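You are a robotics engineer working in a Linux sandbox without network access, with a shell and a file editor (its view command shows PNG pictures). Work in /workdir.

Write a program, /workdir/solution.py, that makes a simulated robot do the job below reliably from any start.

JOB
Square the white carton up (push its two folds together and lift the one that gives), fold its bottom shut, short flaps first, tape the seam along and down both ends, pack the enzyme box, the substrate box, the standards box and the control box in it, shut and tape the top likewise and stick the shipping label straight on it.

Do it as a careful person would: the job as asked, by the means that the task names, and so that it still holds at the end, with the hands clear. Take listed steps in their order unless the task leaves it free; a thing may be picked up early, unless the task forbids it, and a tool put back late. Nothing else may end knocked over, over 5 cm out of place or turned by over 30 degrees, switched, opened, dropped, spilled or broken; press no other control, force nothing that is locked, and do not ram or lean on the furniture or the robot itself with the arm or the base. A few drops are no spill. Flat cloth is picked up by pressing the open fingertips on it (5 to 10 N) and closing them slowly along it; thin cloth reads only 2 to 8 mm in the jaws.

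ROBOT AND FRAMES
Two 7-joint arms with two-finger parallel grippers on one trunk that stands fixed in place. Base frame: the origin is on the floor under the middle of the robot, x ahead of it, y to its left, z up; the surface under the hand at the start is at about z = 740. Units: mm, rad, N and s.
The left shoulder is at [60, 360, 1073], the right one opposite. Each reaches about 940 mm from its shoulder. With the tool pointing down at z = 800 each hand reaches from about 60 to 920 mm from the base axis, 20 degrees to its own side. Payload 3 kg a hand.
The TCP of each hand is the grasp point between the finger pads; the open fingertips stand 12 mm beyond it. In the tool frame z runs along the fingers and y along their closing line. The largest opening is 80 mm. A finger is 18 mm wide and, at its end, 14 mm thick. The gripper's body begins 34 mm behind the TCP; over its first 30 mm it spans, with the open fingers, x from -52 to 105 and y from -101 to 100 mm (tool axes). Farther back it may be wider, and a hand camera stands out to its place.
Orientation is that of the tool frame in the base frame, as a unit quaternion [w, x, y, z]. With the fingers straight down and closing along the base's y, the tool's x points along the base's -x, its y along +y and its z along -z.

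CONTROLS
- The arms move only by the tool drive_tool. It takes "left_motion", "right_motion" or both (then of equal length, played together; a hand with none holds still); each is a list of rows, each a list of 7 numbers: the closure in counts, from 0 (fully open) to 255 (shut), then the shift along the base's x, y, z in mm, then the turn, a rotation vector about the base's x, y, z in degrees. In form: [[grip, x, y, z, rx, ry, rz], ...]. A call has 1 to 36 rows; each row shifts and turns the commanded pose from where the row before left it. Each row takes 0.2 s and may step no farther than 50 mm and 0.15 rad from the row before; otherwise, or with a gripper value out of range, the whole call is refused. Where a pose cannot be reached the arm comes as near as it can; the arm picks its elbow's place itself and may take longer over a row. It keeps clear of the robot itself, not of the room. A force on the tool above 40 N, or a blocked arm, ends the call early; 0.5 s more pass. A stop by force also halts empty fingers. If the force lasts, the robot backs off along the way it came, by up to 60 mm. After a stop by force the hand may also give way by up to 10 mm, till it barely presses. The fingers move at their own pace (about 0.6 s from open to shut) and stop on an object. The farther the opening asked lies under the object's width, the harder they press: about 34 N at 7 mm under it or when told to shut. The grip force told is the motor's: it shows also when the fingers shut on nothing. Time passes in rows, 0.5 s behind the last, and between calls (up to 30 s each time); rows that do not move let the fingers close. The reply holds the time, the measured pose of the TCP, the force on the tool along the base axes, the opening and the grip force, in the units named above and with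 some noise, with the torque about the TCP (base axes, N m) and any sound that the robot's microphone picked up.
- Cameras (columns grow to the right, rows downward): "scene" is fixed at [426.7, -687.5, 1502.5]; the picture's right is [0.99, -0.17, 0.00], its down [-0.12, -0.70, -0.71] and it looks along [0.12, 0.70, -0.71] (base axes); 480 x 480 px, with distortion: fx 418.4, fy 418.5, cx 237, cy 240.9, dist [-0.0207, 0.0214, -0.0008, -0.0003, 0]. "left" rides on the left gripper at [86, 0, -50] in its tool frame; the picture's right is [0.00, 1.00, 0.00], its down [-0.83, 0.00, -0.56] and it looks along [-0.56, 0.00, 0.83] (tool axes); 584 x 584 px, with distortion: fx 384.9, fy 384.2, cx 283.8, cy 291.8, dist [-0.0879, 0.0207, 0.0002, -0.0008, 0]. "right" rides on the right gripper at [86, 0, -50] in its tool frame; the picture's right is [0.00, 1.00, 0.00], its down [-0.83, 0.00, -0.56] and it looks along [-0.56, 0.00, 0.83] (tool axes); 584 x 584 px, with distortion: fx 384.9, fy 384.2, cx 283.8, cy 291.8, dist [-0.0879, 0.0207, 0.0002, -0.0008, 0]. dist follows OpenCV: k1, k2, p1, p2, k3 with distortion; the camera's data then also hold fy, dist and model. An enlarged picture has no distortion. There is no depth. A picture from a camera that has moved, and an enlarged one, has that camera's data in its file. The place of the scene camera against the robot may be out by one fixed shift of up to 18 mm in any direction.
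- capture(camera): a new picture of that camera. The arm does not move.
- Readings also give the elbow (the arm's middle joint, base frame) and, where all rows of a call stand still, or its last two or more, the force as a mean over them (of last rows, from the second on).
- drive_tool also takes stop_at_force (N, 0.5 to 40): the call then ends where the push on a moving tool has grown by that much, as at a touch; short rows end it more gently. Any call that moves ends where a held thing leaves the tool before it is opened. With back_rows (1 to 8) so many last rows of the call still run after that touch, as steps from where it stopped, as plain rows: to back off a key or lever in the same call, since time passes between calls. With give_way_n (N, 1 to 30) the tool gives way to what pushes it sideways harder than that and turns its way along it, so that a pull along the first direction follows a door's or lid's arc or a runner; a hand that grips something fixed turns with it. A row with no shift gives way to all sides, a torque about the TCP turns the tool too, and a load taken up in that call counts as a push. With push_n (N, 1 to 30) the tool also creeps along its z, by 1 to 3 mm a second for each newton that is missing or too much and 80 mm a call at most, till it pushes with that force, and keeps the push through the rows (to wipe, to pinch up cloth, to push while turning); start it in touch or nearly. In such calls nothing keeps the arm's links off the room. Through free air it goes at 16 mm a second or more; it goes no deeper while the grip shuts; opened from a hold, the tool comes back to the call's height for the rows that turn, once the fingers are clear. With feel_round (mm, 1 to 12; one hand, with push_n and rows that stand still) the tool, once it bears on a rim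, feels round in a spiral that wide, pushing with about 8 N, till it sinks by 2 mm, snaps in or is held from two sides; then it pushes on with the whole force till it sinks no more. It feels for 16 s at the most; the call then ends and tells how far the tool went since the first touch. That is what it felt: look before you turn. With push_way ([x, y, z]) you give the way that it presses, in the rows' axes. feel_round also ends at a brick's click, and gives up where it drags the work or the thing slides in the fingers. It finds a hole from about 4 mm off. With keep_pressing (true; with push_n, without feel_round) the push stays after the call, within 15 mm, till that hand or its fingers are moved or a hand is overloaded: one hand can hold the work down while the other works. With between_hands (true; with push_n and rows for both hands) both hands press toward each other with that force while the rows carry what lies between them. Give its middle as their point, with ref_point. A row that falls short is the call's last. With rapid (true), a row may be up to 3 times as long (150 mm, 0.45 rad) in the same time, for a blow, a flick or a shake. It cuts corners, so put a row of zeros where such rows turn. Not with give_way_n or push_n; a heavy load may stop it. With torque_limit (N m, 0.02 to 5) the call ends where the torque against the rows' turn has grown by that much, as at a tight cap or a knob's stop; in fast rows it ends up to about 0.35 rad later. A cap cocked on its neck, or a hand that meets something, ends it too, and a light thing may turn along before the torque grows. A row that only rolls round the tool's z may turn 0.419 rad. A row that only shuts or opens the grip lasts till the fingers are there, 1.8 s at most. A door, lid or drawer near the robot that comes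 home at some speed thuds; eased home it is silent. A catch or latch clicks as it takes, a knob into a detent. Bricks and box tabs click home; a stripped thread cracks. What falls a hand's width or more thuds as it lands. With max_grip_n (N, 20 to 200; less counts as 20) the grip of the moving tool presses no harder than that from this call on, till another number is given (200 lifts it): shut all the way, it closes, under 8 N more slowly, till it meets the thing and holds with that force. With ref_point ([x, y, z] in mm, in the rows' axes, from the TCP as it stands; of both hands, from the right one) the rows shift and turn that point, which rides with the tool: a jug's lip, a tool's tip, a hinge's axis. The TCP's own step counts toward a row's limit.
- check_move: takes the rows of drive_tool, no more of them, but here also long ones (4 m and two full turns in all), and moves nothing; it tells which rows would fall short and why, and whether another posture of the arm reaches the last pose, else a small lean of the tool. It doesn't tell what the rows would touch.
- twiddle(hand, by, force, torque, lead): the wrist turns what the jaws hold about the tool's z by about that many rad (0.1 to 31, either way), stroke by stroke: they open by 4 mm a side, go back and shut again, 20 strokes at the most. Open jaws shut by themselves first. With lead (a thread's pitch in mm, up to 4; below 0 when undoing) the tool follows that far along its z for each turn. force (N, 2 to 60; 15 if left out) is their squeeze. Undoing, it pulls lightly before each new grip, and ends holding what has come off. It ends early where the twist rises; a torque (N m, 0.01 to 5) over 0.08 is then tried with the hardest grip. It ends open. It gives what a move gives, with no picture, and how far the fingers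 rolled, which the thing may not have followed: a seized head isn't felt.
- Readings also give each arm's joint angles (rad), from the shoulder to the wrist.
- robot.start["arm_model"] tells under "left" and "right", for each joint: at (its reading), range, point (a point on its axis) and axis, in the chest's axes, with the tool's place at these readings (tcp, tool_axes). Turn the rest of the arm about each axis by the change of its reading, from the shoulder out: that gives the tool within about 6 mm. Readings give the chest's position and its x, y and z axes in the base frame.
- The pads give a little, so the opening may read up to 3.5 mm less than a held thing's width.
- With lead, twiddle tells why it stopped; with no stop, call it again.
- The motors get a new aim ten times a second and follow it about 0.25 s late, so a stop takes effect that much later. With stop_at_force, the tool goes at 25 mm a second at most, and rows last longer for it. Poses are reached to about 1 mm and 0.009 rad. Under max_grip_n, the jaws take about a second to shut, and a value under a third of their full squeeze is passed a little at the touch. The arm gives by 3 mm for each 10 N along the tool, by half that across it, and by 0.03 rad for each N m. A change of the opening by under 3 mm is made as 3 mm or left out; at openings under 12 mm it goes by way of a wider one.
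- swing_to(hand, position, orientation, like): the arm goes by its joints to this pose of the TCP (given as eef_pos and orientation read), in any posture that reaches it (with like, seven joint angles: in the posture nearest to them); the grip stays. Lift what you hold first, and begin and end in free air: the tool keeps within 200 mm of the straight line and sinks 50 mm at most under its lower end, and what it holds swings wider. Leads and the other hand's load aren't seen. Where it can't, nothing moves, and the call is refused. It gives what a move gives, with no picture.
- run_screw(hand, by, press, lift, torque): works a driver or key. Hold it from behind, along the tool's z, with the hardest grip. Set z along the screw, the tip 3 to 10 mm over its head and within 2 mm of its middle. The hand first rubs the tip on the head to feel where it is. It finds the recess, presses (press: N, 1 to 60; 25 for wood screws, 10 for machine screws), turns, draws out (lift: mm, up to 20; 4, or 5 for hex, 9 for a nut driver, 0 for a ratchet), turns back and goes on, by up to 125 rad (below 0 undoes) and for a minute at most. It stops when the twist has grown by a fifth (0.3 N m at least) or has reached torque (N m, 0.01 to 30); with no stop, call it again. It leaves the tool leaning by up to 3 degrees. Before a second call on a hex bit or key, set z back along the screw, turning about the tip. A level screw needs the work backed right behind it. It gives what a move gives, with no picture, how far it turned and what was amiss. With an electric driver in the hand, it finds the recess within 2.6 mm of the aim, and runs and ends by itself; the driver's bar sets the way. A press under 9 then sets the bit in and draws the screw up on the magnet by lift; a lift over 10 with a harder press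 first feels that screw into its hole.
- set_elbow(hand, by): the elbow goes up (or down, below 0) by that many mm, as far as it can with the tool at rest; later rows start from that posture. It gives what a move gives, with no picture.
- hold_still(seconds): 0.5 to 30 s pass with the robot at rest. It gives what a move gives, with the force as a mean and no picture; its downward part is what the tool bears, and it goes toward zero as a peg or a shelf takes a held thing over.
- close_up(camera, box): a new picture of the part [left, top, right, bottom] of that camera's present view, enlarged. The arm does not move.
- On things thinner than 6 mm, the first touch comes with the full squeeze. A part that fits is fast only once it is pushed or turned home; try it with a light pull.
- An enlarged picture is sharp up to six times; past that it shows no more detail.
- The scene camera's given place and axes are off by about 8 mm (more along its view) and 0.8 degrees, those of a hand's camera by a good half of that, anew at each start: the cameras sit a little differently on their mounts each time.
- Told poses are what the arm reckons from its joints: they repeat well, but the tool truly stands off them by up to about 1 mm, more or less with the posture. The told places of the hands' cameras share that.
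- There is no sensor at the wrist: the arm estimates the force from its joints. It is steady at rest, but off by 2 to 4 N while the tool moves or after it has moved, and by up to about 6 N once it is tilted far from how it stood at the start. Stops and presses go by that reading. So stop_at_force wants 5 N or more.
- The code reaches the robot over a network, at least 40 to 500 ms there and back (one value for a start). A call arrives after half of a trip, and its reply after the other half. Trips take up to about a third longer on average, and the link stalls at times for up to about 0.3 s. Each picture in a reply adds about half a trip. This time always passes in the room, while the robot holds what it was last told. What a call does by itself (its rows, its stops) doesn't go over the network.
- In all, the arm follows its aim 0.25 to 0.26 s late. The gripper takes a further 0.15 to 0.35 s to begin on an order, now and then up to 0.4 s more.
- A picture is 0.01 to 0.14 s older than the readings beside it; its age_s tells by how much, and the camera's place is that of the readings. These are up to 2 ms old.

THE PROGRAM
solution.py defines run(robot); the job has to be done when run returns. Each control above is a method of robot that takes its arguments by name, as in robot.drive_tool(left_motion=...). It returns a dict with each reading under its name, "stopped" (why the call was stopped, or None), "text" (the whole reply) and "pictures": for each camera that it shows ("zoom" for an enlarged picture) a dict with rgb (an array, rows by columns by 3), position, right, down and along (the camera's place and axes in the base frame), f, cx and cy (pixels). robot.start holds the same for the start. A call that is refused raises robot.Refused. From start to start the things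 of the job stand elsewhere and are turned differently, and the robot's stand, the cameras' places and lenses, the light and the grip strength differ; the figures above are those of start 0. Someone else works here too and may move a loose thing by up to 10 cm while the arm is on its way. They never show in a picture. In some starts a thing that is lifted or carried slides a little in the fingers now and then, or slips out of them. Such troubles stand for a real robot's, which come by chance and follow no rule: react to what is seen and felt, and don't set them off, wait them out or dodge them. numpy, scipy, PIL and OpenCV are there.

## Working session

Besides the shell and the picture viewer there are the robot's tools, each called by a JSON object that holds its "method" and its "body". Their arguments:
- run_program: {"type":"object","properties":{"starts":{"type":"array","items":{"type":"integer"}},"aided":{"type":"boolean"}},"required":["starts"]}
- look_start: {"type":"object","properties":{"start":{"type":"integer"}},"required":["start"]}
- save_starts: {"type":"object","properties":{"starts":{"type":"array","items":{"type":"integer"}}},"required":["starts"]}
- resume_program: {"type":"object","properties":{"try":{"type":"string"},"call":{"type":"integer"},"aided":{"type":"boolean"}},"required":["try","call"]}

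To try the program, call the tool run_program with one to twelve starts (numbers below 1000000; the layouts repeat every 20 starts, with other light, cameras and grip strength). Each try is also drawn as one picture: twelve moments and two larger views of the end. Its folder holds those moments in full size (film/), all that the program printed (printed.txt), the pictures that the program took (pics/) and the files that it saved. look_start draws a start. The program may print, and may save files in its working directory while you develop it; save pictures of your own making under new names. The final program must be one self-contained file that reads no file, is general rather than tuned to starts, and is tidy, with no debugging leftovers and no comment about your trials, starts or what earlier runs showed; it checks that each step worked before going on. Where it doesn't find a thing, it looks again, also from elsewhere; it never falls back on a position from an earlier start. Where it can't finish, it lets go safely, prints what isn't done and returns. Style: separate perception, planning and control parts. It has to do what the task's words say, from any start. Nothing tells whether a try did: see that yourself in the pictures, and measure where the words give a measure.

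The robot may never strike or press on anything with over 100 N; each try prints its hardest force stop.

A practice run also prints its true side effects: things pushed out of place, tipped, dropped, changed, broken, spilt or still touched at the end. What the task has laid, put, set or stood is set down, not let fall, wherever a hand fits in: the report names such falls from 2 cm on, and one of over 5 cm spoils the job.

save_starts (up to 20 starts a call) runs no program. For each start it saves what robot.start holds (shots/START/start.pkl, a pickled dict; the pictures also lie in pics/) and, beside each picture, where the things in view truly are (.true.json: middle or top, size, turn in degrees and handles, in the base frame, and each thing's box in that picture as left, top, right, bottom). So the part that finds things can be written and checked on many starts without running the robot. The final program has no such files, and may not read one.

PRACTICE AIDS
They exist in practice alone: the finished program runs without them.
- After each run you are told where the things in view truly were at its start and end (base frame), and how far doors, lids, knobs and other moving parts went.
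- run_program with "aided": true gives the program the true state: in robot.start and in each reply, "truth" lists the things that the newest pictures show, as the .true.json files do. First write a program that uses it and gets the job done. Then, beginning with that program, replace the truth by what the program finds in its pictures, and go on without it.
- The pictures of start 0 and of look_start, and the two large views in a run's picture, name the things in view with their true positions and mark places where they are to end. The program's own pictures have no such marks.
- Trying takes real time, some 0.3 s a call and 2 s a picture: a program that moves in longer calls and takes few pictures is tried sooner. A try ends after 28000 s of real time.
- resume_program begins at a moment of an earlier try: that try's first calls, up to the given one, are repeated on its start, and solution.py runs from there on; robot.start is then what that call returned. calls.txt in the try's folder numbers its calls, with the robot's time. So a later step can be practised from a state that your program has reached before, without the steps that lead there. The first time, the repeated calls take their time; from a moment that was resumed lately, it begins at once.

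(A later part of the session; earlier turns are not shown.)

View /workdir/tmp/m1.jpg

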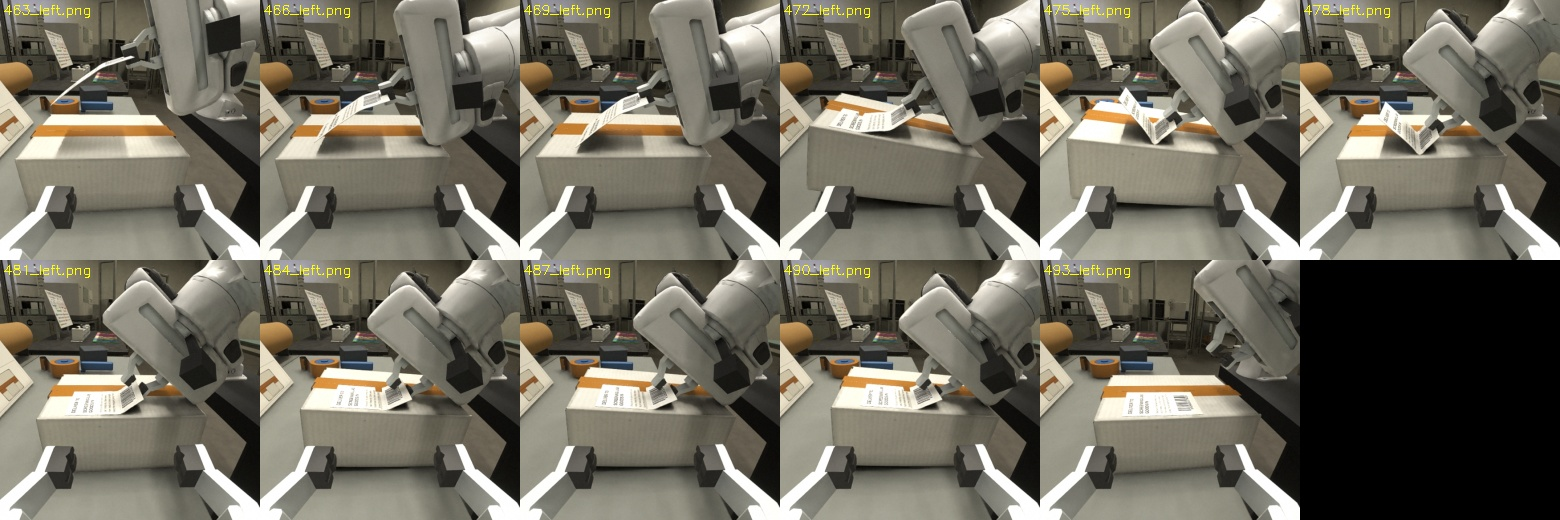

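```bash
cd /workdir && ls dev && cat dev/lib0.py
```

```text
e1.py
e10.py
e11.py
e12.py
e13.py
e14.py
e15.py
e16.py
e17.py
e18.py
e2.py
e3.py
e4.py
e5.py
e6.py
e7.py
e8.py
e9.py
flaps.py
lab.py
lib0.py
steps.py
up2.py
import numpy as np, cv2, time
from scipy.spatial.transform import Rotation as Rot
np.set_printoptions(precision=1,suppress=True,linewidth=200)
def A(*a): return np.array(a if len(a)>1 else a[0],float)
def unit(v): v=A(v); return v/np.linalg.norm(v)
X,Y,Z=np.eye(3)
def rot(axis,deg): return Rot.from_rotvec(unit(axis)*np.radians(deg)).as_matrix()
def frame(z,y):
    z=unit(z); y=unit(A(y)-z*np.dot(y,z)); return np.column_stack([np.cross(y,z),y,z])
DOWN=frame(-Z,Y)
def q2R(q): return Rot.from_quat([q[1],q[2],q[3],q[0]]).as_matrix()
def R2q(R): q=Rot.from_matrix(R).as_quat(); return [float(q[3]),float(q[0]),float(q[1]),float(q[2])]
def cnt(mm): return int(round(np.clip(255*(1-mm/80),0,255)))
CAMP=A(86,0,-50); CAMR=np.column_stack([A(0,1,0),unit((-0.827,0,-0.5625)),unit((-0.5625,0,0.827))])
def cam_pose(eye,target,right):
    a=unit(A(target)-A(eye)); r=unit(A(right)-a*np.dot(right,a)); C=np.column_stack([r,np.cross(a,r),a])
    R=C@CAMR.T; return A(eye)-R@CAMP,R
class Bot:
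    def __init__(s,robot):
        s.r=robot; s.T={}; s.upd(robot.start)
        s.cmd={h:s.pose(h) for h in('left','right')}
        s.g={h:(cnt(s.last[h+'_grip_width']) if s.last[h+'_gripper_force']<5 else 255) for h in('left','right')}
    def upd(s,r):
        if 'left_eef_pos' in r: s.last=r
        if r.get('heard'): print('  HEARD',r['time'],r['heard'])
        for t in r.get('truth',[]) or []: s.T[t['name']]=t
        return r
    def pose(s,h): return A(s.last[h+'_eef_pos']),q2R(s.last[h+'_orientation'])
    def F(s,h): return A(s.last[h+'_ft_force'])
    def st(s,tag=''):
        L=s.last
        print(f"{tag} t={L['time']}",L.get('stopped') or '',*[f"\n   {h[0]} p{A(L[h+'_eef_pos'])} d{A(L[h+'_eef_pos'])-s.cmd[h][0]} F{s.F(h)} T{L[h+'_torque']} w{L[h+'_grip_width']} q{np.round(L[h+'_joint angles'],2).tolist()}" for h in('left','right')])
    def path(s,left=None,right=None,step=45,ang=0.14,**kw):
        """waypoints (p,R[,grip mm]) per hand, equal length"""
        W={h:w for h,w in(('left',left),('right',right)) if w is not None}
        n=len(next(iter(W.values()))); rows={h:[] for h in W}; cur={h:s.cmd[h] for h in W}; poses={h:[] for h in W}
        for i in range(n):
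            seg={}
            for h in W:
                w=W[h][i]; p=cur[h][0] if w[0] is None else A(w[0]); R=cur[h][1] if w[1] is None else w[1]
                if len(w)>2: s.g[h]=cnt(w[2])
                seg[h]=(p-cur[h][0],Rot.from_matrix(R@cur[h][1].T).as_rotvec(),cur[h]); cur[h]=(p,R)
            k=max(1,*[int(np.ceil(max(np.linalg.norm(d)/step,np.linalg.norm(v)/ang))) for d,v,_ in seg.values()])
            for h,(d,v,c) in seg.items():
                for j in range(k):
                    rows[h].append([s.g[h],*map(float,d/k),*map(float,np.degrees(v/k))])
                    poses[h].append((c[0]+d*(j+1)/k,Rot.from_rotvec(v*(j+1)/k).as_matrix()@c[1]))
        N=len(next(iter(rows.values())))
        for i in range(0,N,36):
            r=s.upd(s.r.drive_tool(**{h+'_motion':rows[h][i:i+36] for h in W},**kw))
            for h in W: s.cmd[h]=poses[h][min(N,i+36)-1]
            if r['stopped']:
                print('STOP',r['stopped'],*[(h,s.pose(h)[0]) for h in W])
                for h in W: s.cmd[h]=s.pose(h)
                return r['stopped']
        if 'push_n' in kw or 'give_way_n' in kw:
            for h in W: s.cmd[h]=s.pose(h)
    def go(s,h,p=None,R=None,g=None,**kw):
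        return s.path(**{h:[(p,R) if g is None else (p,R,g)]},**kw)
    def by(s,h,d,**kw): return s.go(h,s.cmd[h][0]+A(d),**kw)
    def swing(s,h,p,R,like=None):
        kw={} if like is None else dict(like=[float(x) for x in like])
        r=s.upd(s.r.swing_to(hand=h,position=[float(x) for x in p],orientation=R2q(R),**kw)); s.cmd[h]=s.pose(h); return r['stopped']
    def cap(s,c): return s.upd(s.r.capture(camera=c))['pictures'][c]
    def zoom(s,c,box): return s.upd(s.r.close_up(camera=c,box=[int(b) for b in box]))['pictures']['zoom']
    def zoom_at(s,p,rad,c='scene'):
        if c=='scene':
            if not hasattr(s,'sc'): s.sc=s.r.start['pictures'].get('scene') or s.cap('scene')
            P=s.sc; o=A(P['position']); C=np.column_stack([P['right'],P['down'],P['along']]); f,cx,cy,N=P['f'],P['cx'],P['cy'],480
        else:
            q,R=s.pose(c); o=q+R@CAMP; C=R@CAMR; f,cx,cy,N=385,290,290,584
        v=C.T@(A(p)-o); u=A(cx,cy)+f*v[:2]/v[2]; r=min(f*rad/v[2],N/2-1); u=np.clip(u,r,N-r)
        return s.zoom(c,[u[0]-r,u[1]-r,u[0]+r,u[1]+r])
    def cs(s,tag=''):
        now={t['name'] for t in s.last.get('truth',[])}
        c=s.T['white carton']
        print(tag,f"t={s.last['time']}",(s.last['stopped'] or '')[:60],'carton',c['centre'],c['yaw'],c['tilt'],' '.join(''.join(w[0] for w in n.split()[2:])+f"={t['now']:.0f}" for n,t in sorted(s.T.items()) if 'now' in t and n in now and abs(t['now'])>.6 and 'back wall' not in n),'FL',s.F('left'),'FR',s.F('right'))

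def lean(out,tilt):
    "camera on the 'out' side, hand leaning towards out"
    z=-Z*np.cos(np.radians(tilt))-out*np.sin(np.radians(tilt))
    return frame(z,np.cross(-Z,out))
def axes(b):
    t=b.T['white carton']; c=A(t['centre']); c[2]=740; a=np.radians(t['yaw']); return c,-A(np.cos(a),np.sin(a),0),A(-np.sin(a),np.cos(a),0)
def wrap(a,p=180): return (a+p/2)%p-p/2
def park(b,x0,y):
    for i,n in enumerate(sorted(('enzyme','substrate','standards','control'),key=lambda n:-b.T[n+' box']['centre'][1])):
        t=b.T[n+' box']; p=A(t['centre']); R=rot(Z,wrap(t['yaw']+20)-20)@DOWN; q=A(x0+i*90,y,p[2]+1)
        b.path(left=[(p+Z*100,R,80),(p,R),(p,R,0),(p,R),(p,R),(p+Z*70,R),(q+Z*70,DOWN),(q+Z*10,DOWN),(q,DOWN),(q,DOWN),(q,DOWN,80),(q,DOWN),(q+Z*100,DOWN)])
def gun_grab(b,gx=-35):
    t=b.T['blue tape gun']; G=rot(Z,t['yaw']); o=A(t['centre']); o[2]=740
    p=o+G@A(gx,-18,32); R=G@DOWN
    b.path(right=[(p+Z*120,R,60),(p+Z*30,R)]); b.go('right',p,step=3,stop_at_force=8); b.st('at gun'); b.zoom_at(p,100); b.cap('right')
    p=b.cmd['right'][0]; gz=p[2]-740; b.gun_home=(p,R); b.roller=DOWN.T@(A(141.5,-50.5,29)-A(gx,-18,gz)); b.gc=DOWN.T@(A(0,0,29)-A(gx,-18,gz))
    b.path(right=[(p,R,0)]*6)
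    b.go('right',p+Z*60,step=15)
def gs(b,tag=''):
    t=b.T['blue tape gun']; p,R=b.pose('right')
    print(tag,(b.last['stopped'] or '')[:70],'gun slip',R.T@(A(t['centre'])-p)-b.gc,'h',R.T@(A(t['handles'][0])-p),'roller',p+R@b.roller,'F',b.F('right'),'T',b.last['right_torque'],b.last['right_grip_width'],b.last['right_gripper_force'],[l for l in b.last['text'].split('\n') if 'sound' in l or 'hear' in l])
def gun_pose(b,p,travel,ln):
    "roller centre at p; handle leaning ln degrees towards travel"
    ax=np.cross(travel,Z); R=rot(ax,-ln)@frame(ax,-travel); return p-R@b.roller,R
def sync(b,*hs):
    for h in hs or('left','right'):
        d=np.linalg.norm(b.pose(h)[0]-b.cmd[h][0])
        if d>3: print('SYNC',h,b.pose(h)[0]-b.cmd[h][0],b.last[h+'_joint angles'])
        b.cmd[h]=b.pose(h)
def hold(b,t): b.upd(b.r.hold_still(seconds=t))
```

```bash
cd /workdir && cat dev/steps.py dev/flaps.py
```

```text
def drag(b,q):
    c,u,v=axes(b); R=frame(-Z,u); p=c-u*60+Z*26
    b.path(right=[(p+Z*60,R,80),(p+Z*6,R)]); b.go('right',p-Z*4,step=2)
    b.go('right',A(q[0],q[1]-60,b.cmd['right'][0][2]),DOWN,step=10,ang=.03); b.by('right',Z*80); b.cs('drag')
def square(b):
    c,u,v=axes(b); RL=lean(u,0)
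    def tip(p,R,z=6): return p-R@A(-9,0,z),R,50
    def fork(p,t,z): R=rot(v,t)@frame(-Z,u); return p-R@A(0,-40,z),R,80
    D=lambda th:-u*np.cos(np.radians(th))+Z*np.sin(np.radians(th))
    b.path(left=[tip(c+u*135+Z*120,RL)],right=[fork(c-u*305+Z*80,12,12)])
    b.path(left=[tip(c+u*128+Z*8,RL)],right=[fork(c-u*300+Z*5,12,12)],step=15)
    b.path(left=[tip(c+u*119+Z*8,RL)],right=[fork(c-u*294+Z*5,12,12)],step=5)
    b.path(right=[fork(c-u*285+Z*5,12,12)],step=2)
    L=[];Rr=[]
    for th in (8,14,20,30,45,60):
        k=np.clip((th-30)/50,0,1)
        L.append(tip(c+u*(119+4*k)+Z*8+D(th)*25*k,lean(u,40*k))); Rr.append(fork(c-u*(116+min(7,th/6))+Z*3+D(th)*170,12,7))
    def top(th,t=6): R=rot(v,t)@frame(-Z,u); return c-u*123+Z*3+D(th)*170+u*79+Z*3.5-R@A(0,40,12),R,80
    b.path(left=L+[tip(c+u*123+Z*8+D(th)*25,lean(u,40)) for th in (70,80,88)],right=Rr+[top(th) for th in (70,80,88)],step=6,ang=.05)
    off=-Z*3; b.by('right',off); b.cs('press')
    b.path(left=[(b.cmd['left'][0]+u*20+Z*50,None),(b.cmd['left'][0]+u*250+Z*220,DOWN)],step=20)
    b.path(right=[(top(x)[0]+off,None) for x in np.linspace(88,134,20)[1:]]); b.cs('over')
    b.upd(b.r.hold_still(seconds=20)); b.cs()
    b.path(right=[(top(x)[0]+off,None) for x in np.linspace(134,88,15)[1:]])
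    b.by('right',Z*5); b.by('right',Z*5-u*30,step=5); b.by('right',Z*60); b.cs('rel')
def stand(b,q):
    c,u,v=axes(b); th=np.radians(b.T['white carton left wall']['now'])
    R0=frame(v,-Z); R0=rot(Z,25)@R0; E=c+v*135-u*170*np.cos(th); rel=-v*255+Z*175
    p=E+rel; b.path(right=[(p-v*80+Z*70,None),(p-v*70,R0,40)],ang=.1); b.st()
    b.path(right=[(p,R0),(p,R0),(p,R0,0)]+[(p,R0)]*4,step=10); b.cs('pinch'); b.cap('right')
    for a0 in(0,30,60):
        b.path(right=[(E-v*200*np.sin(np.radians(a))+rot(u,a)@rel+Z*1,rot(u,a)@R0) for a in range(a0+3,a0+31,3)]); b.cs(a0+30)
    b.cap('scene'); p,R=b.cmd['right']; m=E-v*(200-88); Q=frame(Z,u).T
    b.path(right=[(m+(A(*q,740)-m)*k+rot(Z,-90*k)@Q@(p-m),rot(Z,-90*k)@Q@R) for k in np.linspace(0,1,25)]); b.cs('yaw'); b.st()
    p,R=b.cmd['right']; b.path(right=[(p,R,40)]*4+[(p+Z*60,R),(p+Z*80-Y*150,DOWN)],step=20); b.cap('scene'); b.cs('free')
sn=lambda a:np.sin(np.radians(a)); cs_=lambda a:np.cos(np.radians(a))
def upright(b):
    "centre on table, long axis (~+x), short axis (~+y)"
    t=b.T['white carton']; a=np.radians(wrap(t['yaw'])); e=A(np.cos(a),np.sin(a),0); n=np.cross(Z,e)
    now={t['name'] for t in b.last.get('truth',[])}; f=A(t['centre']); m=A(b.T['white carton inside']['top']); s=np.sign((m-f)@n); m=f+s*n*86.75
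    for w in('left','right'):
        if f'white carton {w} wall' in now: d=(A(b.T[f'white carton {w} wall']['centre'])-m)@e; m=m+e*(d-np.sign(d)*121.75); break
    h=m[2]+50.5; m[2]=740
    return m,e,n,h
def short_flap(b,hand,s,amax=135,hold=3):
    m,e,n,h=upright(b); out=e*s; cam=-n if hand=='right' else n
    H=m+out*121.75-cam*22; H[2]=h-3.5
    def P(a,dr=0):
        d=Z*np.cos(np.radians(a))-out*np.sin(np.radians(a)); f=out*np.cos(np.radians(a))+Z*np.sin(np.radians(a))
        R=rot(np.cross(out,Z),12*np.clip((a-90)/30,0,1))@lean(cam,0)
        if a<=90: return H+d*(85.5+dr)+f*1.75+out*6*a/90+Z*12,R,0
        return H+d*65.5+f*1.75-R@A(0,14*np.sign(R[:,1]@out),12),R,0
    b.path(**{hand:[P(0,50),P(0,10)]}); b.path(**{hand:[P(0,-1)]},step=3); b.cs('tip')
    for a0,a1 in((0,20),(20,45),(45,90),(90,120),(120,amax)):
        stop=b.path(**{hand:[P(a,-1) for a in np.arange(a0+5,a1+1,5)]}); b.cs(a1); assert not stop or a1>90
    b.upd(b.r.hold_still(seconds=hold)); b.cap(hand)
    b.path(**{hand:[P(a) for a in np.arange(amax,75,-10)]}); b.by(hand,Z*120); b.cs('rel')
def spread(b,amax=50,hold=3):
    m,e,n,h=upright(b); m[2]=h
    def P(out,a,dr=0,gap=0):
        d=Z*np.cos(np.radians(a))+out*np.sin(np.radians(a)); f=-out*np.cos(np.radians(a))+Z*np.sin(np.radians(a))
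        R=lean(out,10); return m+out*86.75+d*(68+dr)+f*(1.75+gap)-R@A(8,0,9),R,60
    both=lambda L,**k:b.path(left=[P(n,*x) for x in L],right=[P(-n,*x) for x in L],**k)
    b.path(left=[P(n,0,70,-60)],right=[P(-n,0,70,-60)])
    print(both([(0,50,15),(0,0,15)],step=15)); b.st()
    both([(a,) for a in range(0,amax+1,5)]); b.cs('spread'); b.upd(b.r.hold_still(seconds=hold))
    both([(a,) for a in range(amax,14,-5)]); b.path(**{k:[(b.cmd[k][0]+Z*70,None),(b.cmd[k][0]+Z*70+s*n*150,None)] for k,s in(('left',1),('right',-1))}); b.cs('rel')
def long_flaps(b,hold=10):
    m,e,n,h=upright(b); m[2]=h
    def P(out,a,r=55,gap=0):
        d=Z*np.cos(np.radians(a))-out*np.sin(np.radians(a)); f=out*np.cos(np.radians(a))+Z*np.sin(np.radians(a))
        R=lean(out,np.interp(a,(-30,60),(55,35))); return m+out*86.75+d*r+f*(1.75+gap+5)-R@A(-4,0,7),R,70
    both=lambda L,**k:b.path(left=[P(n,*x) for x in L],right=[P(-n,*x) for x in L],**k)
    up=lambda w:(w[0]+Z*80,)+w[1:]
    b.path(left=[up(P(n,-30,70,30))],right=[up(P(-n,-30,70,30))]); both([(-30,70,30),(-30,70,5)],step=15)
    for a0,a1 in((-30,0),(0,10),(10,20),(20,50),(50,90)):
        stop=both([(a,np.interp(a,(30,90),(70,55))) for a in range(a0+2,a1+1,2)]); b.cs(a1); assert not stop
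    b.st(); b.upd(b.r.hold_still(seconds=hold)); b.cs()
    both([(a,) for a in range(90,30,-5)]); b.path(**{k:[(b.cmd[k][0]+Z*70+s*n*150,None)] for k,s in(('left',1),('right',-1))}); b.cs('rel')
def hold_down(b,x=-75,tilt=20):
    m,e,n,h=upright(b); m[2]=h+1.75; R=lean(-e,tilt); p=m+e*x+Z*5-R@A(4,0,7)
    b.path(left=[(p+Z*120,R,44),(p+Z*80,R)]); b.go('left',p-Z*6,step=4); b.cs('held')
def short_flaps(b,anear,afar):
    m,e,n,h=upright(b); m[2]=h-3.5
    def P(out,cam,a,r=50,gap=0):
        R=lean(cam,-8); s=np.sign(R[:,1]@out); r=min(r,36/max(-cs_(a),1e-3))
        d=Z*cs_(a)-out*sn(a); f=out*cs_(a)+Z*sn(a)
        if a<90: return m+out*121.75+d*(r+14)+f*(1.75+gap+np.interp(a,(0,15),(5,0)))-R@A(-9,-s*54,12),R,80
        return m+out*121.75+d*r+f*(1.75+gap)-R@A(-9,-s*40,12),R,80
    both=lambda L,**k:b.path(left=[P(e,n,min(x[0],afar),*x[1:]) for x in L],right=[P(-e,-n,min(x[0],anear),*x[1:]) for x in L],**k)
    L,Rr=P(e,n,0,110,10),P(-e,-n,0,110,10)
    b.path(left=[(L[0]+n*150,)+L[1:],L],right=[(Rr[0]-n*150,)+Rr[1:],Rr]); sync(b)
    both([(0,50,10),(0,50,2)],step=12)
    for a0,a1 in((0,90),(90,155)):
        stop=both([(a,) for a in range(a0+5,a1+1,5)]); b.cs(a1); assert not stop
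    hold(b,6)
    both([(a,) for a in range(150,84,-10)]); b.path(right=[(b.cmd['right'][0]+Z*25,None)]*2,left=[(b.cmd['left'][0]+Z*110,None),(b.cmd['left'][0]+Z*110+n*200,None)]); b.cs('rel'); sync(b)
def top_flaps(b):
    m,e,n,h=upright(b); m[2]=h
    R=lean(-n,0); p=m-e*(121.75-32)-n*40+Z*(12-1.75)
    b.path(right=[(p+Z*25,R,50),(p+Z*4,R)],step=10); b.go('right',p-Z*7,step=2); b.cs('rim')
    def P(out,x,a,r=60,gap=0):
        d=Z*cs_(a)-out*sn(a); f=out*cs_(a)+Z*sn(a)
        R=lean(out,np.interp(a,(-45,60),(65,35))); return m+e*x+out*86.75+d*r+f*(1.75+gap+5)-R@A(-4,0,7),R,70
    def fold(hand,out,x):
        w=P(out,x,-45,70,35); b.path(**{hand:[(w[0]+Z*110,)+w[1:]]}); b.path(**{hand:[P(out,x,-45,88,35),P(out,x,-45,75,8)]},step=15); sync(b,hand)
        for a0,a1 in((-45,0),(0,45),(45,90)):
            stop=b.path(**{hand:[P(out,x,a,np.interp(a,(-45,90),(75,52))) for a in range(a0+5,a1+1,5)]}); b.cs(a1); assert not stop
    fold('left',n,-62); b.by('left',-Z*3); b.cs('press')
    b.by('right',Z*15,step=5); b.by('right',Z*110); b.by('right',-n*150); fold('right',-n,-62); hold(b,6)
    b.path(left=[P(n,-62,a,52) for a in range(90,30,-5)],right=[P(-n,-62,a,52) for a in range(90,30,-5)]); b.path(**{k:[(b.cmd[k][0]+Z*70+s*n*150,None)] for k,s in(('left',1),('right',-1))}); b.cs('rel'); sync(b)
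def tape(b):
    b.swing('right',(600,-330,1000),DOWN,like=(0,0,0,2,0,1,0)); b.cap('right'); gun_grab(b,-45); gs(b,'lift'); b.cap('scene'); hold_down(b)
    m,e,n,h=upright(b); m[2]=h+1.75; G=lambda x,z,l=0:gun_pose(b,m+e*x+Z*z,-e,l)
    def g(t): print(t,b.F('right'),b.F('left'))
    b.path(right=[(b.cmd['right'][0]+A(-100,0,200),None),gun_pose(b,m+e*100-n*250+Z*60,-e,0),G(150,60)],step=30,ang=.1)
    b.path(right=[G(145,-52)],step=20); sync(b,'right'); b.st()
    b.path(right=[G(128,-52)],step=3); g('wall'); b.path(right=[G(128,0)],step=4); g('up')
    b.path(right=[G(121+np.interp(a,(0,90),(7,9))*cs_(a),9*sn(a),-a/9) for a in(30,60,90)],step=3); g('edge')
    b.path(right=[G(50,9,-10)],step=8); g('50')
    b.by('left',Z*30,step=5)
    R=lean(n,35); p=m+e*60+n*62+Z*5-R@A(4,0,7)
    b.path(left=[(b.cmd['left'][0]+n*160+Z*10,None),(p+n*80+Z*40,R,60),(p+Z*10,R)],step=25); sync(b,'left'); b.go('left',p-Z*5,step=3)
    b.path(right=[G(-60,9,10),G(-121,9,20)],step=8); g('end')
    for a,r,l in((30,9,30),(60,10,45),(90,12,55)):
        b.path(right=[G(-122-r*sn(a),r*cs_(a)-a/30,l)],step=3,ang=.05); g(f'edge{a}')
    for x,z in ((133,-8),(131,-12),(130.5,-25),(130.5,-48)):
        b.path(right=[G(-x,z,55)],step=4); g(f'wall {x} {z}')
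    for l in (46,43,41,38):
        b.path(right=[G(-134,-48,l)]*3,ang=.02); g(l)
        if 'snap' in b.last['text']: break
    b.path(right=[G(-180,-48,40)],step=8)
    b.by('left',Z*20,step=5); b.by('left',Z*100+n*100)
    p,R=b.gun_home
    b.path(right=[G(-180,80,30),(A(500,-300,1100),None),(p+Z*120,R)],step=30,ang=.1); b.go('right',p+Z*10,step=20); sync(b); b.go('right',p,step=3); b.path(right=[(None,None,60)]*2); b.by('right',Z*200)
    b.go('right',*cam_pose(m-e*220+Z*230-n*50,m-e*50-Z*30,n)); b.cap('right'); b.go('right',(500,-350,1100),DOWN); b.zoom_at(m,200); b.cs(); hold(b,.5)
```

```bash
cd /workdir && for f in e11 e13 lab e17 e18 e12 up2; do echo "#### $f"; cat dev/$f.py; done; cat mk v p
```

```text
#### e11
def flip(b,q):
    m,e,n,h=upright(b); c0=m+Z*109; c1=A(*q,820); Q=Rot.from_matrix(frame(Z,n).T).as_rotvec()
    def P(out,c,phi,gap,k=0):
        t=20*cs_(phi); R=rot(n,phi)@lean(out,90-t); W=Rot.from_rotvec(Q*k).as_matrix()
        return c+W@(out*(88.5+5+gap)-R@A(-4*np.clip(t/3,-1,1)*-1*0,0,7)+out*4*abs(sn(t))),W@R,80
    both=lambda L,**k:b.path(left=[P(n,*x) for x in L],right=[P(-n,*x) for x in L],**k)
    both([(c0+Z*150,0,70),(c0,0,30)]); b.st(); both([(c0,0,4)],step=10); both([(c0,0,-3.5)],step=2); b.cs('squeezed')
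    up=(c0+c1)/2; up[2]=925
    both([(c0+Z*30,0,-3.5)]+[(np.array([np.interp(p,(0,40,130,180),v) for v in zip(c0+Z*30,up,up,c1+Z*25)]),p,-3.5,p/180) for p in range(6,91,6)],step=15); b.cs('90'); b.cap('scene')
    both([(np.array([np.interp(p,(0,40,130,180),v) for v in zip(c0+Z*30,up,up,c1+Z*25)]),p,-3.5,p/180) for p in range(96,181,6)],step=15); b.cs('180')
    both([(c1-Z*.5,180,-3.5,1)],step=4); b.cs('down'); b.st(); b.cap('scene')
    both([(c1,180,10,1)],step=4); both([(c1+Z*30,180,80,1),(c1+Z*200,180,140,1)]); both([(c1+Z*200,p,140,1) for p in (120,60,0)]); b.cs('free')
def run(robot):
    b=Bot(robot); b.cap('scene'); flip(b,(540,50)); spread(b,72,.5); b.go('right',(500,-250,1100),DOWN); b.go('left',(550,450,1050),DOWN); b.cap('scene'); b.cs()
#### e13
SIZE=dict(enzyme=(70,45,36),substrate=(80,50,38),standards=(75,42,34),control=(60,40,32))
def bs(b,nm,tag):
    b.cap('left'); t=b.T[nm+' box']; m,e,n,h=upright(b); d=A(t['centre'])-m
    print(nm[:3],tag,A(d@e,d@n,d[2]),t['yaw'],t['tilt'],'m',m[:2],'F',b.F('left'),b.last['left_grip_width'],b.pose('left')[0]-b.cmd['left'][0])
def pack(b,nm,row,nc,nt,T,C):
    m,e,n,h=C; e=-e; L,W,H=SIZE[nm]; t=b.T[nm+' box']; c=A(t['centre']); c[2]=740+H
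    d=rot(Z,wrap(t['yaw']-90))@Y; R=lean(d,-T); p=c+(nt-nc)*d-Z*2; R1=lean(n,-T)
    b.path(left=[(p+Z*250,R,W+24),(p+Z*60,R)]); b.path(left=[(p,R),(p,R)],step=15); b.path(left=[(p,R,0)]*2); b.path(left=[(p+Z*30,R)],step=10)
    s=25 if row==1 else 0; Rb=rot(n,s); Rf=Rb@R1
    pf=m+e*25+n*nt+Z*4.5+Rb@(e*W/2+Z*(H-2)) if row==1 else m-e*6+n*nt+Z*(4+H-2)
    pin=pf-e*(5 if row==1 else -6)
    top=pin.copy(); top[2]=740+250
    b.path(left=[(p+Z*220,R),(top,Rf)],step=35)
    b.path(left=[(pin+Z*35,Rf)],step=15)
    b.path(left=[(pf+Z*22,Rf),(pf,Rf)],step=5); bs(b,nm,'down')
    b.path(left=[(pf,Rf,W+(24 if row==1 else 12))]*3); bs(b,nm,'open')
    b.path(left=[(pin+Z*35,Rf)],step=8)
    Q=lambda x,y,z,T,w:(m+e*x+n*y+Z*z,lean(n,-T),w)
    if row==1 and nc>0:
        b.path(left=[Q(-4,28,75,34,0)]*3+[Q(-4,28,38,34,0)]+[Q(-4,28,38,34,w) for w in range(15,66,10)]+[Q(-4,28,38,34,0)]*2+[Q(-4,4,40,23,0)]+[Q(-4,4,40,23,w) for w in range(15,56,10)]+[Q(-4,4,40,23,30),Q(-4,4,75,23,30)],step=8,ang=.07); bs(b,nm,'nudged'); bs(b,'standards','nudged')
    if row==2 and nc<0:
        b.path(left=[Q(-6,36,75,37,0)]*3+[Q(-6,36,38,37,0),Q(-6,8,38,24,0),Q(-6,16,38,26,0),Q(-6,16,75,26,0)],step=6,ang=.07); bs(b,nm,'nudged')
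    b.by('left',Z*180,step=25); bs(b,nm,'out')
def run(robot):
    b=Bot(robot); b.cap('scene'); b.cap('left'); C=upright(b)
    b.swing('right',(420,-450,1080),DOWN,like=(0,-.2,0,2.3,0,1,0))
    for nm,x in(('standards',770),('control',440),('substrate',660),('enzyme',550)):
        p=A(b.T[nm+' box']['centre']); R=DOWN; q=A(x,470,p[2]+1); R2=lean(Y,0)
        b.path(left=[(p+Z*100,R,80),(p,R),(p,R,0),(p,R),(p,R),(p+Z*70,R),(q+Z*70,R2),(q+Z*10,R2),(q,R2),(q,R2),(q,R2,80),(q,R2),(q+Z*100,R2)]); b.cap('left')
    spread(b,85,.5); b.go('right',(420,-400,1080),DOWN); b.cap('scene'); b.cs(); C=upright(b)
    pack(b,'standards',1,-25,0,22,C); pack(b,'control',1,48,30,35,C); pack(b,'substrate',2,-20,4,23,C); pack(b,'enzyme',2,41,26,33,C)
    b.go('left',(550,400,1050),DOWN); b.cap('scene'); b.cs()
#### lab
def lab_R(v,beta,s=1): return frame(v*cs_(beta)-Z*sn(beta),s*(Z*cs_(beta)+v*sn(beta)))
def ls(b,tag):
    b.cap('right'); t=b.T['shipping label']; p,R=b.pose('right'); print(tag,t['centre'],t['size'],t['yaw'],t['tilt'],t['foot_top_z'],'in hand',R.T@(A(t['centre'])-p),b.F('right'),b.last['right_grip_width'],b.last['right_gripper_force'],b.T['label feeder']['centre'])
#### e17
def lab_R(v,beta,s=1): return frame(v*cs_(beta)-Z*sn(beta),s*(Z*cs_(beta)+v*sn(beta)))
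def ls(b,tag):
    b.cap('right'); t=b.T['shipping label']; p,R=b.pose('right'); print(tag,t['centre'],t['size'],t['yaw'],t['tilt'],t['foot_top_z'],'in hand',R.T@(A(t['centre'])-p),b.F('right'),b.last['right_grip_width'],b.last['right_gripper_force'],b.T['label feeder']['centre'])
def run(robot):
    b=Bot(robot); hold(b,.5); sync(b); b.cap('right')
    t=b.T['shipping label']; c=A(t['centre']); v=rot(Z,t['yaw'])@Y; u=np.cross(Z,v)
    R=lab_R(v,38); p=c-v*44-R@A(0,0,12)
    b.by('right',Z*80); b.swing('right',p-v*30+Z*100,R,like=(0,0,0,2.4,0,0,-1)); b.st()
    b.go('left',*cam_pose(c-v*30+u*480+Z*200,c+Z*20,v))
    b.path(right=[(p-v*30+Z*8,R,30)]); sync(b); b.go('right',p,step=5); ls(b,'at'); b.zoom_at(c,100,'left')
    b.go('right',g=0); ls(b,'shut'); b.zoom_at(c,100,'left')
    for i in range(4):
        b.by('right',Z*10-v*6,step=3); ls(b,'up')
    b.zoom_at(c,100,'left'); b.by('right',Z*70,step=10); ls(b,'up'); b.zoom_at(c+Z*80,130,'left'); hold(b,.5)
#### e18
def run(robot):
    b=Bot(robot); hold(b,.5); sync(b); b.cap('right'); b.cap('scene'); m,e,n,h=upright(b); m[2]=h+1.75; c=m+n*43
    b.by('left',(0,300,150)); print(b.swing('left',(500,400,1100),DOWN,like=(0,0,0,2,0,1,0))); b.go('left',*cam_pose(c+n*240+Z*130,c-e*30+Z*20,-e))
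    P=lambda x,z,be:(c+e*x+Z*z,lab_R(e,be))
    b.path(right=[(b.cmd['right'][0]+Z*80,None),P(-35,130,20)],step=20,ang=.06); hold(b,2); sync(b); b.st(); ls(b,'over'); b.cap('left')
    for x,z,be in((-35,80,20),(-35,65,20),(-42,50,30),(-48,35,42),(-50,22,51)):
        b.path(right=[P(x,z,be)],step=3,ang=.04); ls(b,z); b.cap('left')
    b.go('right',g=16); ls(b,'open'); b.cap('left')
    for i in range(3): b.by('right',-e*8,step=2); ls(b,'back'); b.cap('left')
    b.by('right',-e*40+Z*60); ls(b,'away'); b.cap('left'); hold(b,.5)
#### e12
import json
def run(robot):
    b=Bot(robot)
    V=[((470,330,1290),(610,330,740),0),((520,130,1270),(600,20,740),-60),((600,400,1170),(680,100,780),-105),((420,330,1130),(720,170,780),35)]
    def P(i,s):
        eye,tg,yaw=V[i]; M=A(1,s,1); return cam_pose(A(eye)*M,A(tg)*M,rot(Z,yaw*s)@Y)
    for i,j in((0,1),(3,2),(2,0),(1,3)):
        b.path(left=[P(i,1)]*3,right=[P(j,-1)]*3); b.cap('left'); b.cap('right')
        for h in('left','right'):
            d=np.linalg.norm(b.pose(h)[0]-b.cmd[h][0])
            if d>3: print(h,i,j,d)
    json.dump(b.T,open('truth.json','w'))
#### up2
def upright(b):
    t=b.T['white carton']; a=np.radians(wrap(t['yaw'])); e=A(np.cos(a),np.sin(a),0); n=np.cross(Z,e)
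    m=A(t['centre'])-n*86.75+e*2; m[2]=740
    return m,e,n,842.75
#!/bin/bash
cd /workdir/dev; cat "$@" > ../solution.py
#!/bin/bash
# v [cols size] : montage of the last run's pictures (regex filter in $F, run dir in $R)
cd /workdir/runs; d=${R:-$(ls -d * | sort -n | tail -1)}; cd $d*/pics
python3 /workdir/tmp/mont.py /workdir/tmp/m1.jpg ${1:-4} ${2:-400} $(ls *.png | grep -v ^000 | grep -E "${F:-.}" | sort -n | tail -${N:-24})
#!/bin/bash
cd /workdir/runs; d=${R:-$(ls -d * | sort -n | tail -1)}; cat $d*/printed.txt
```

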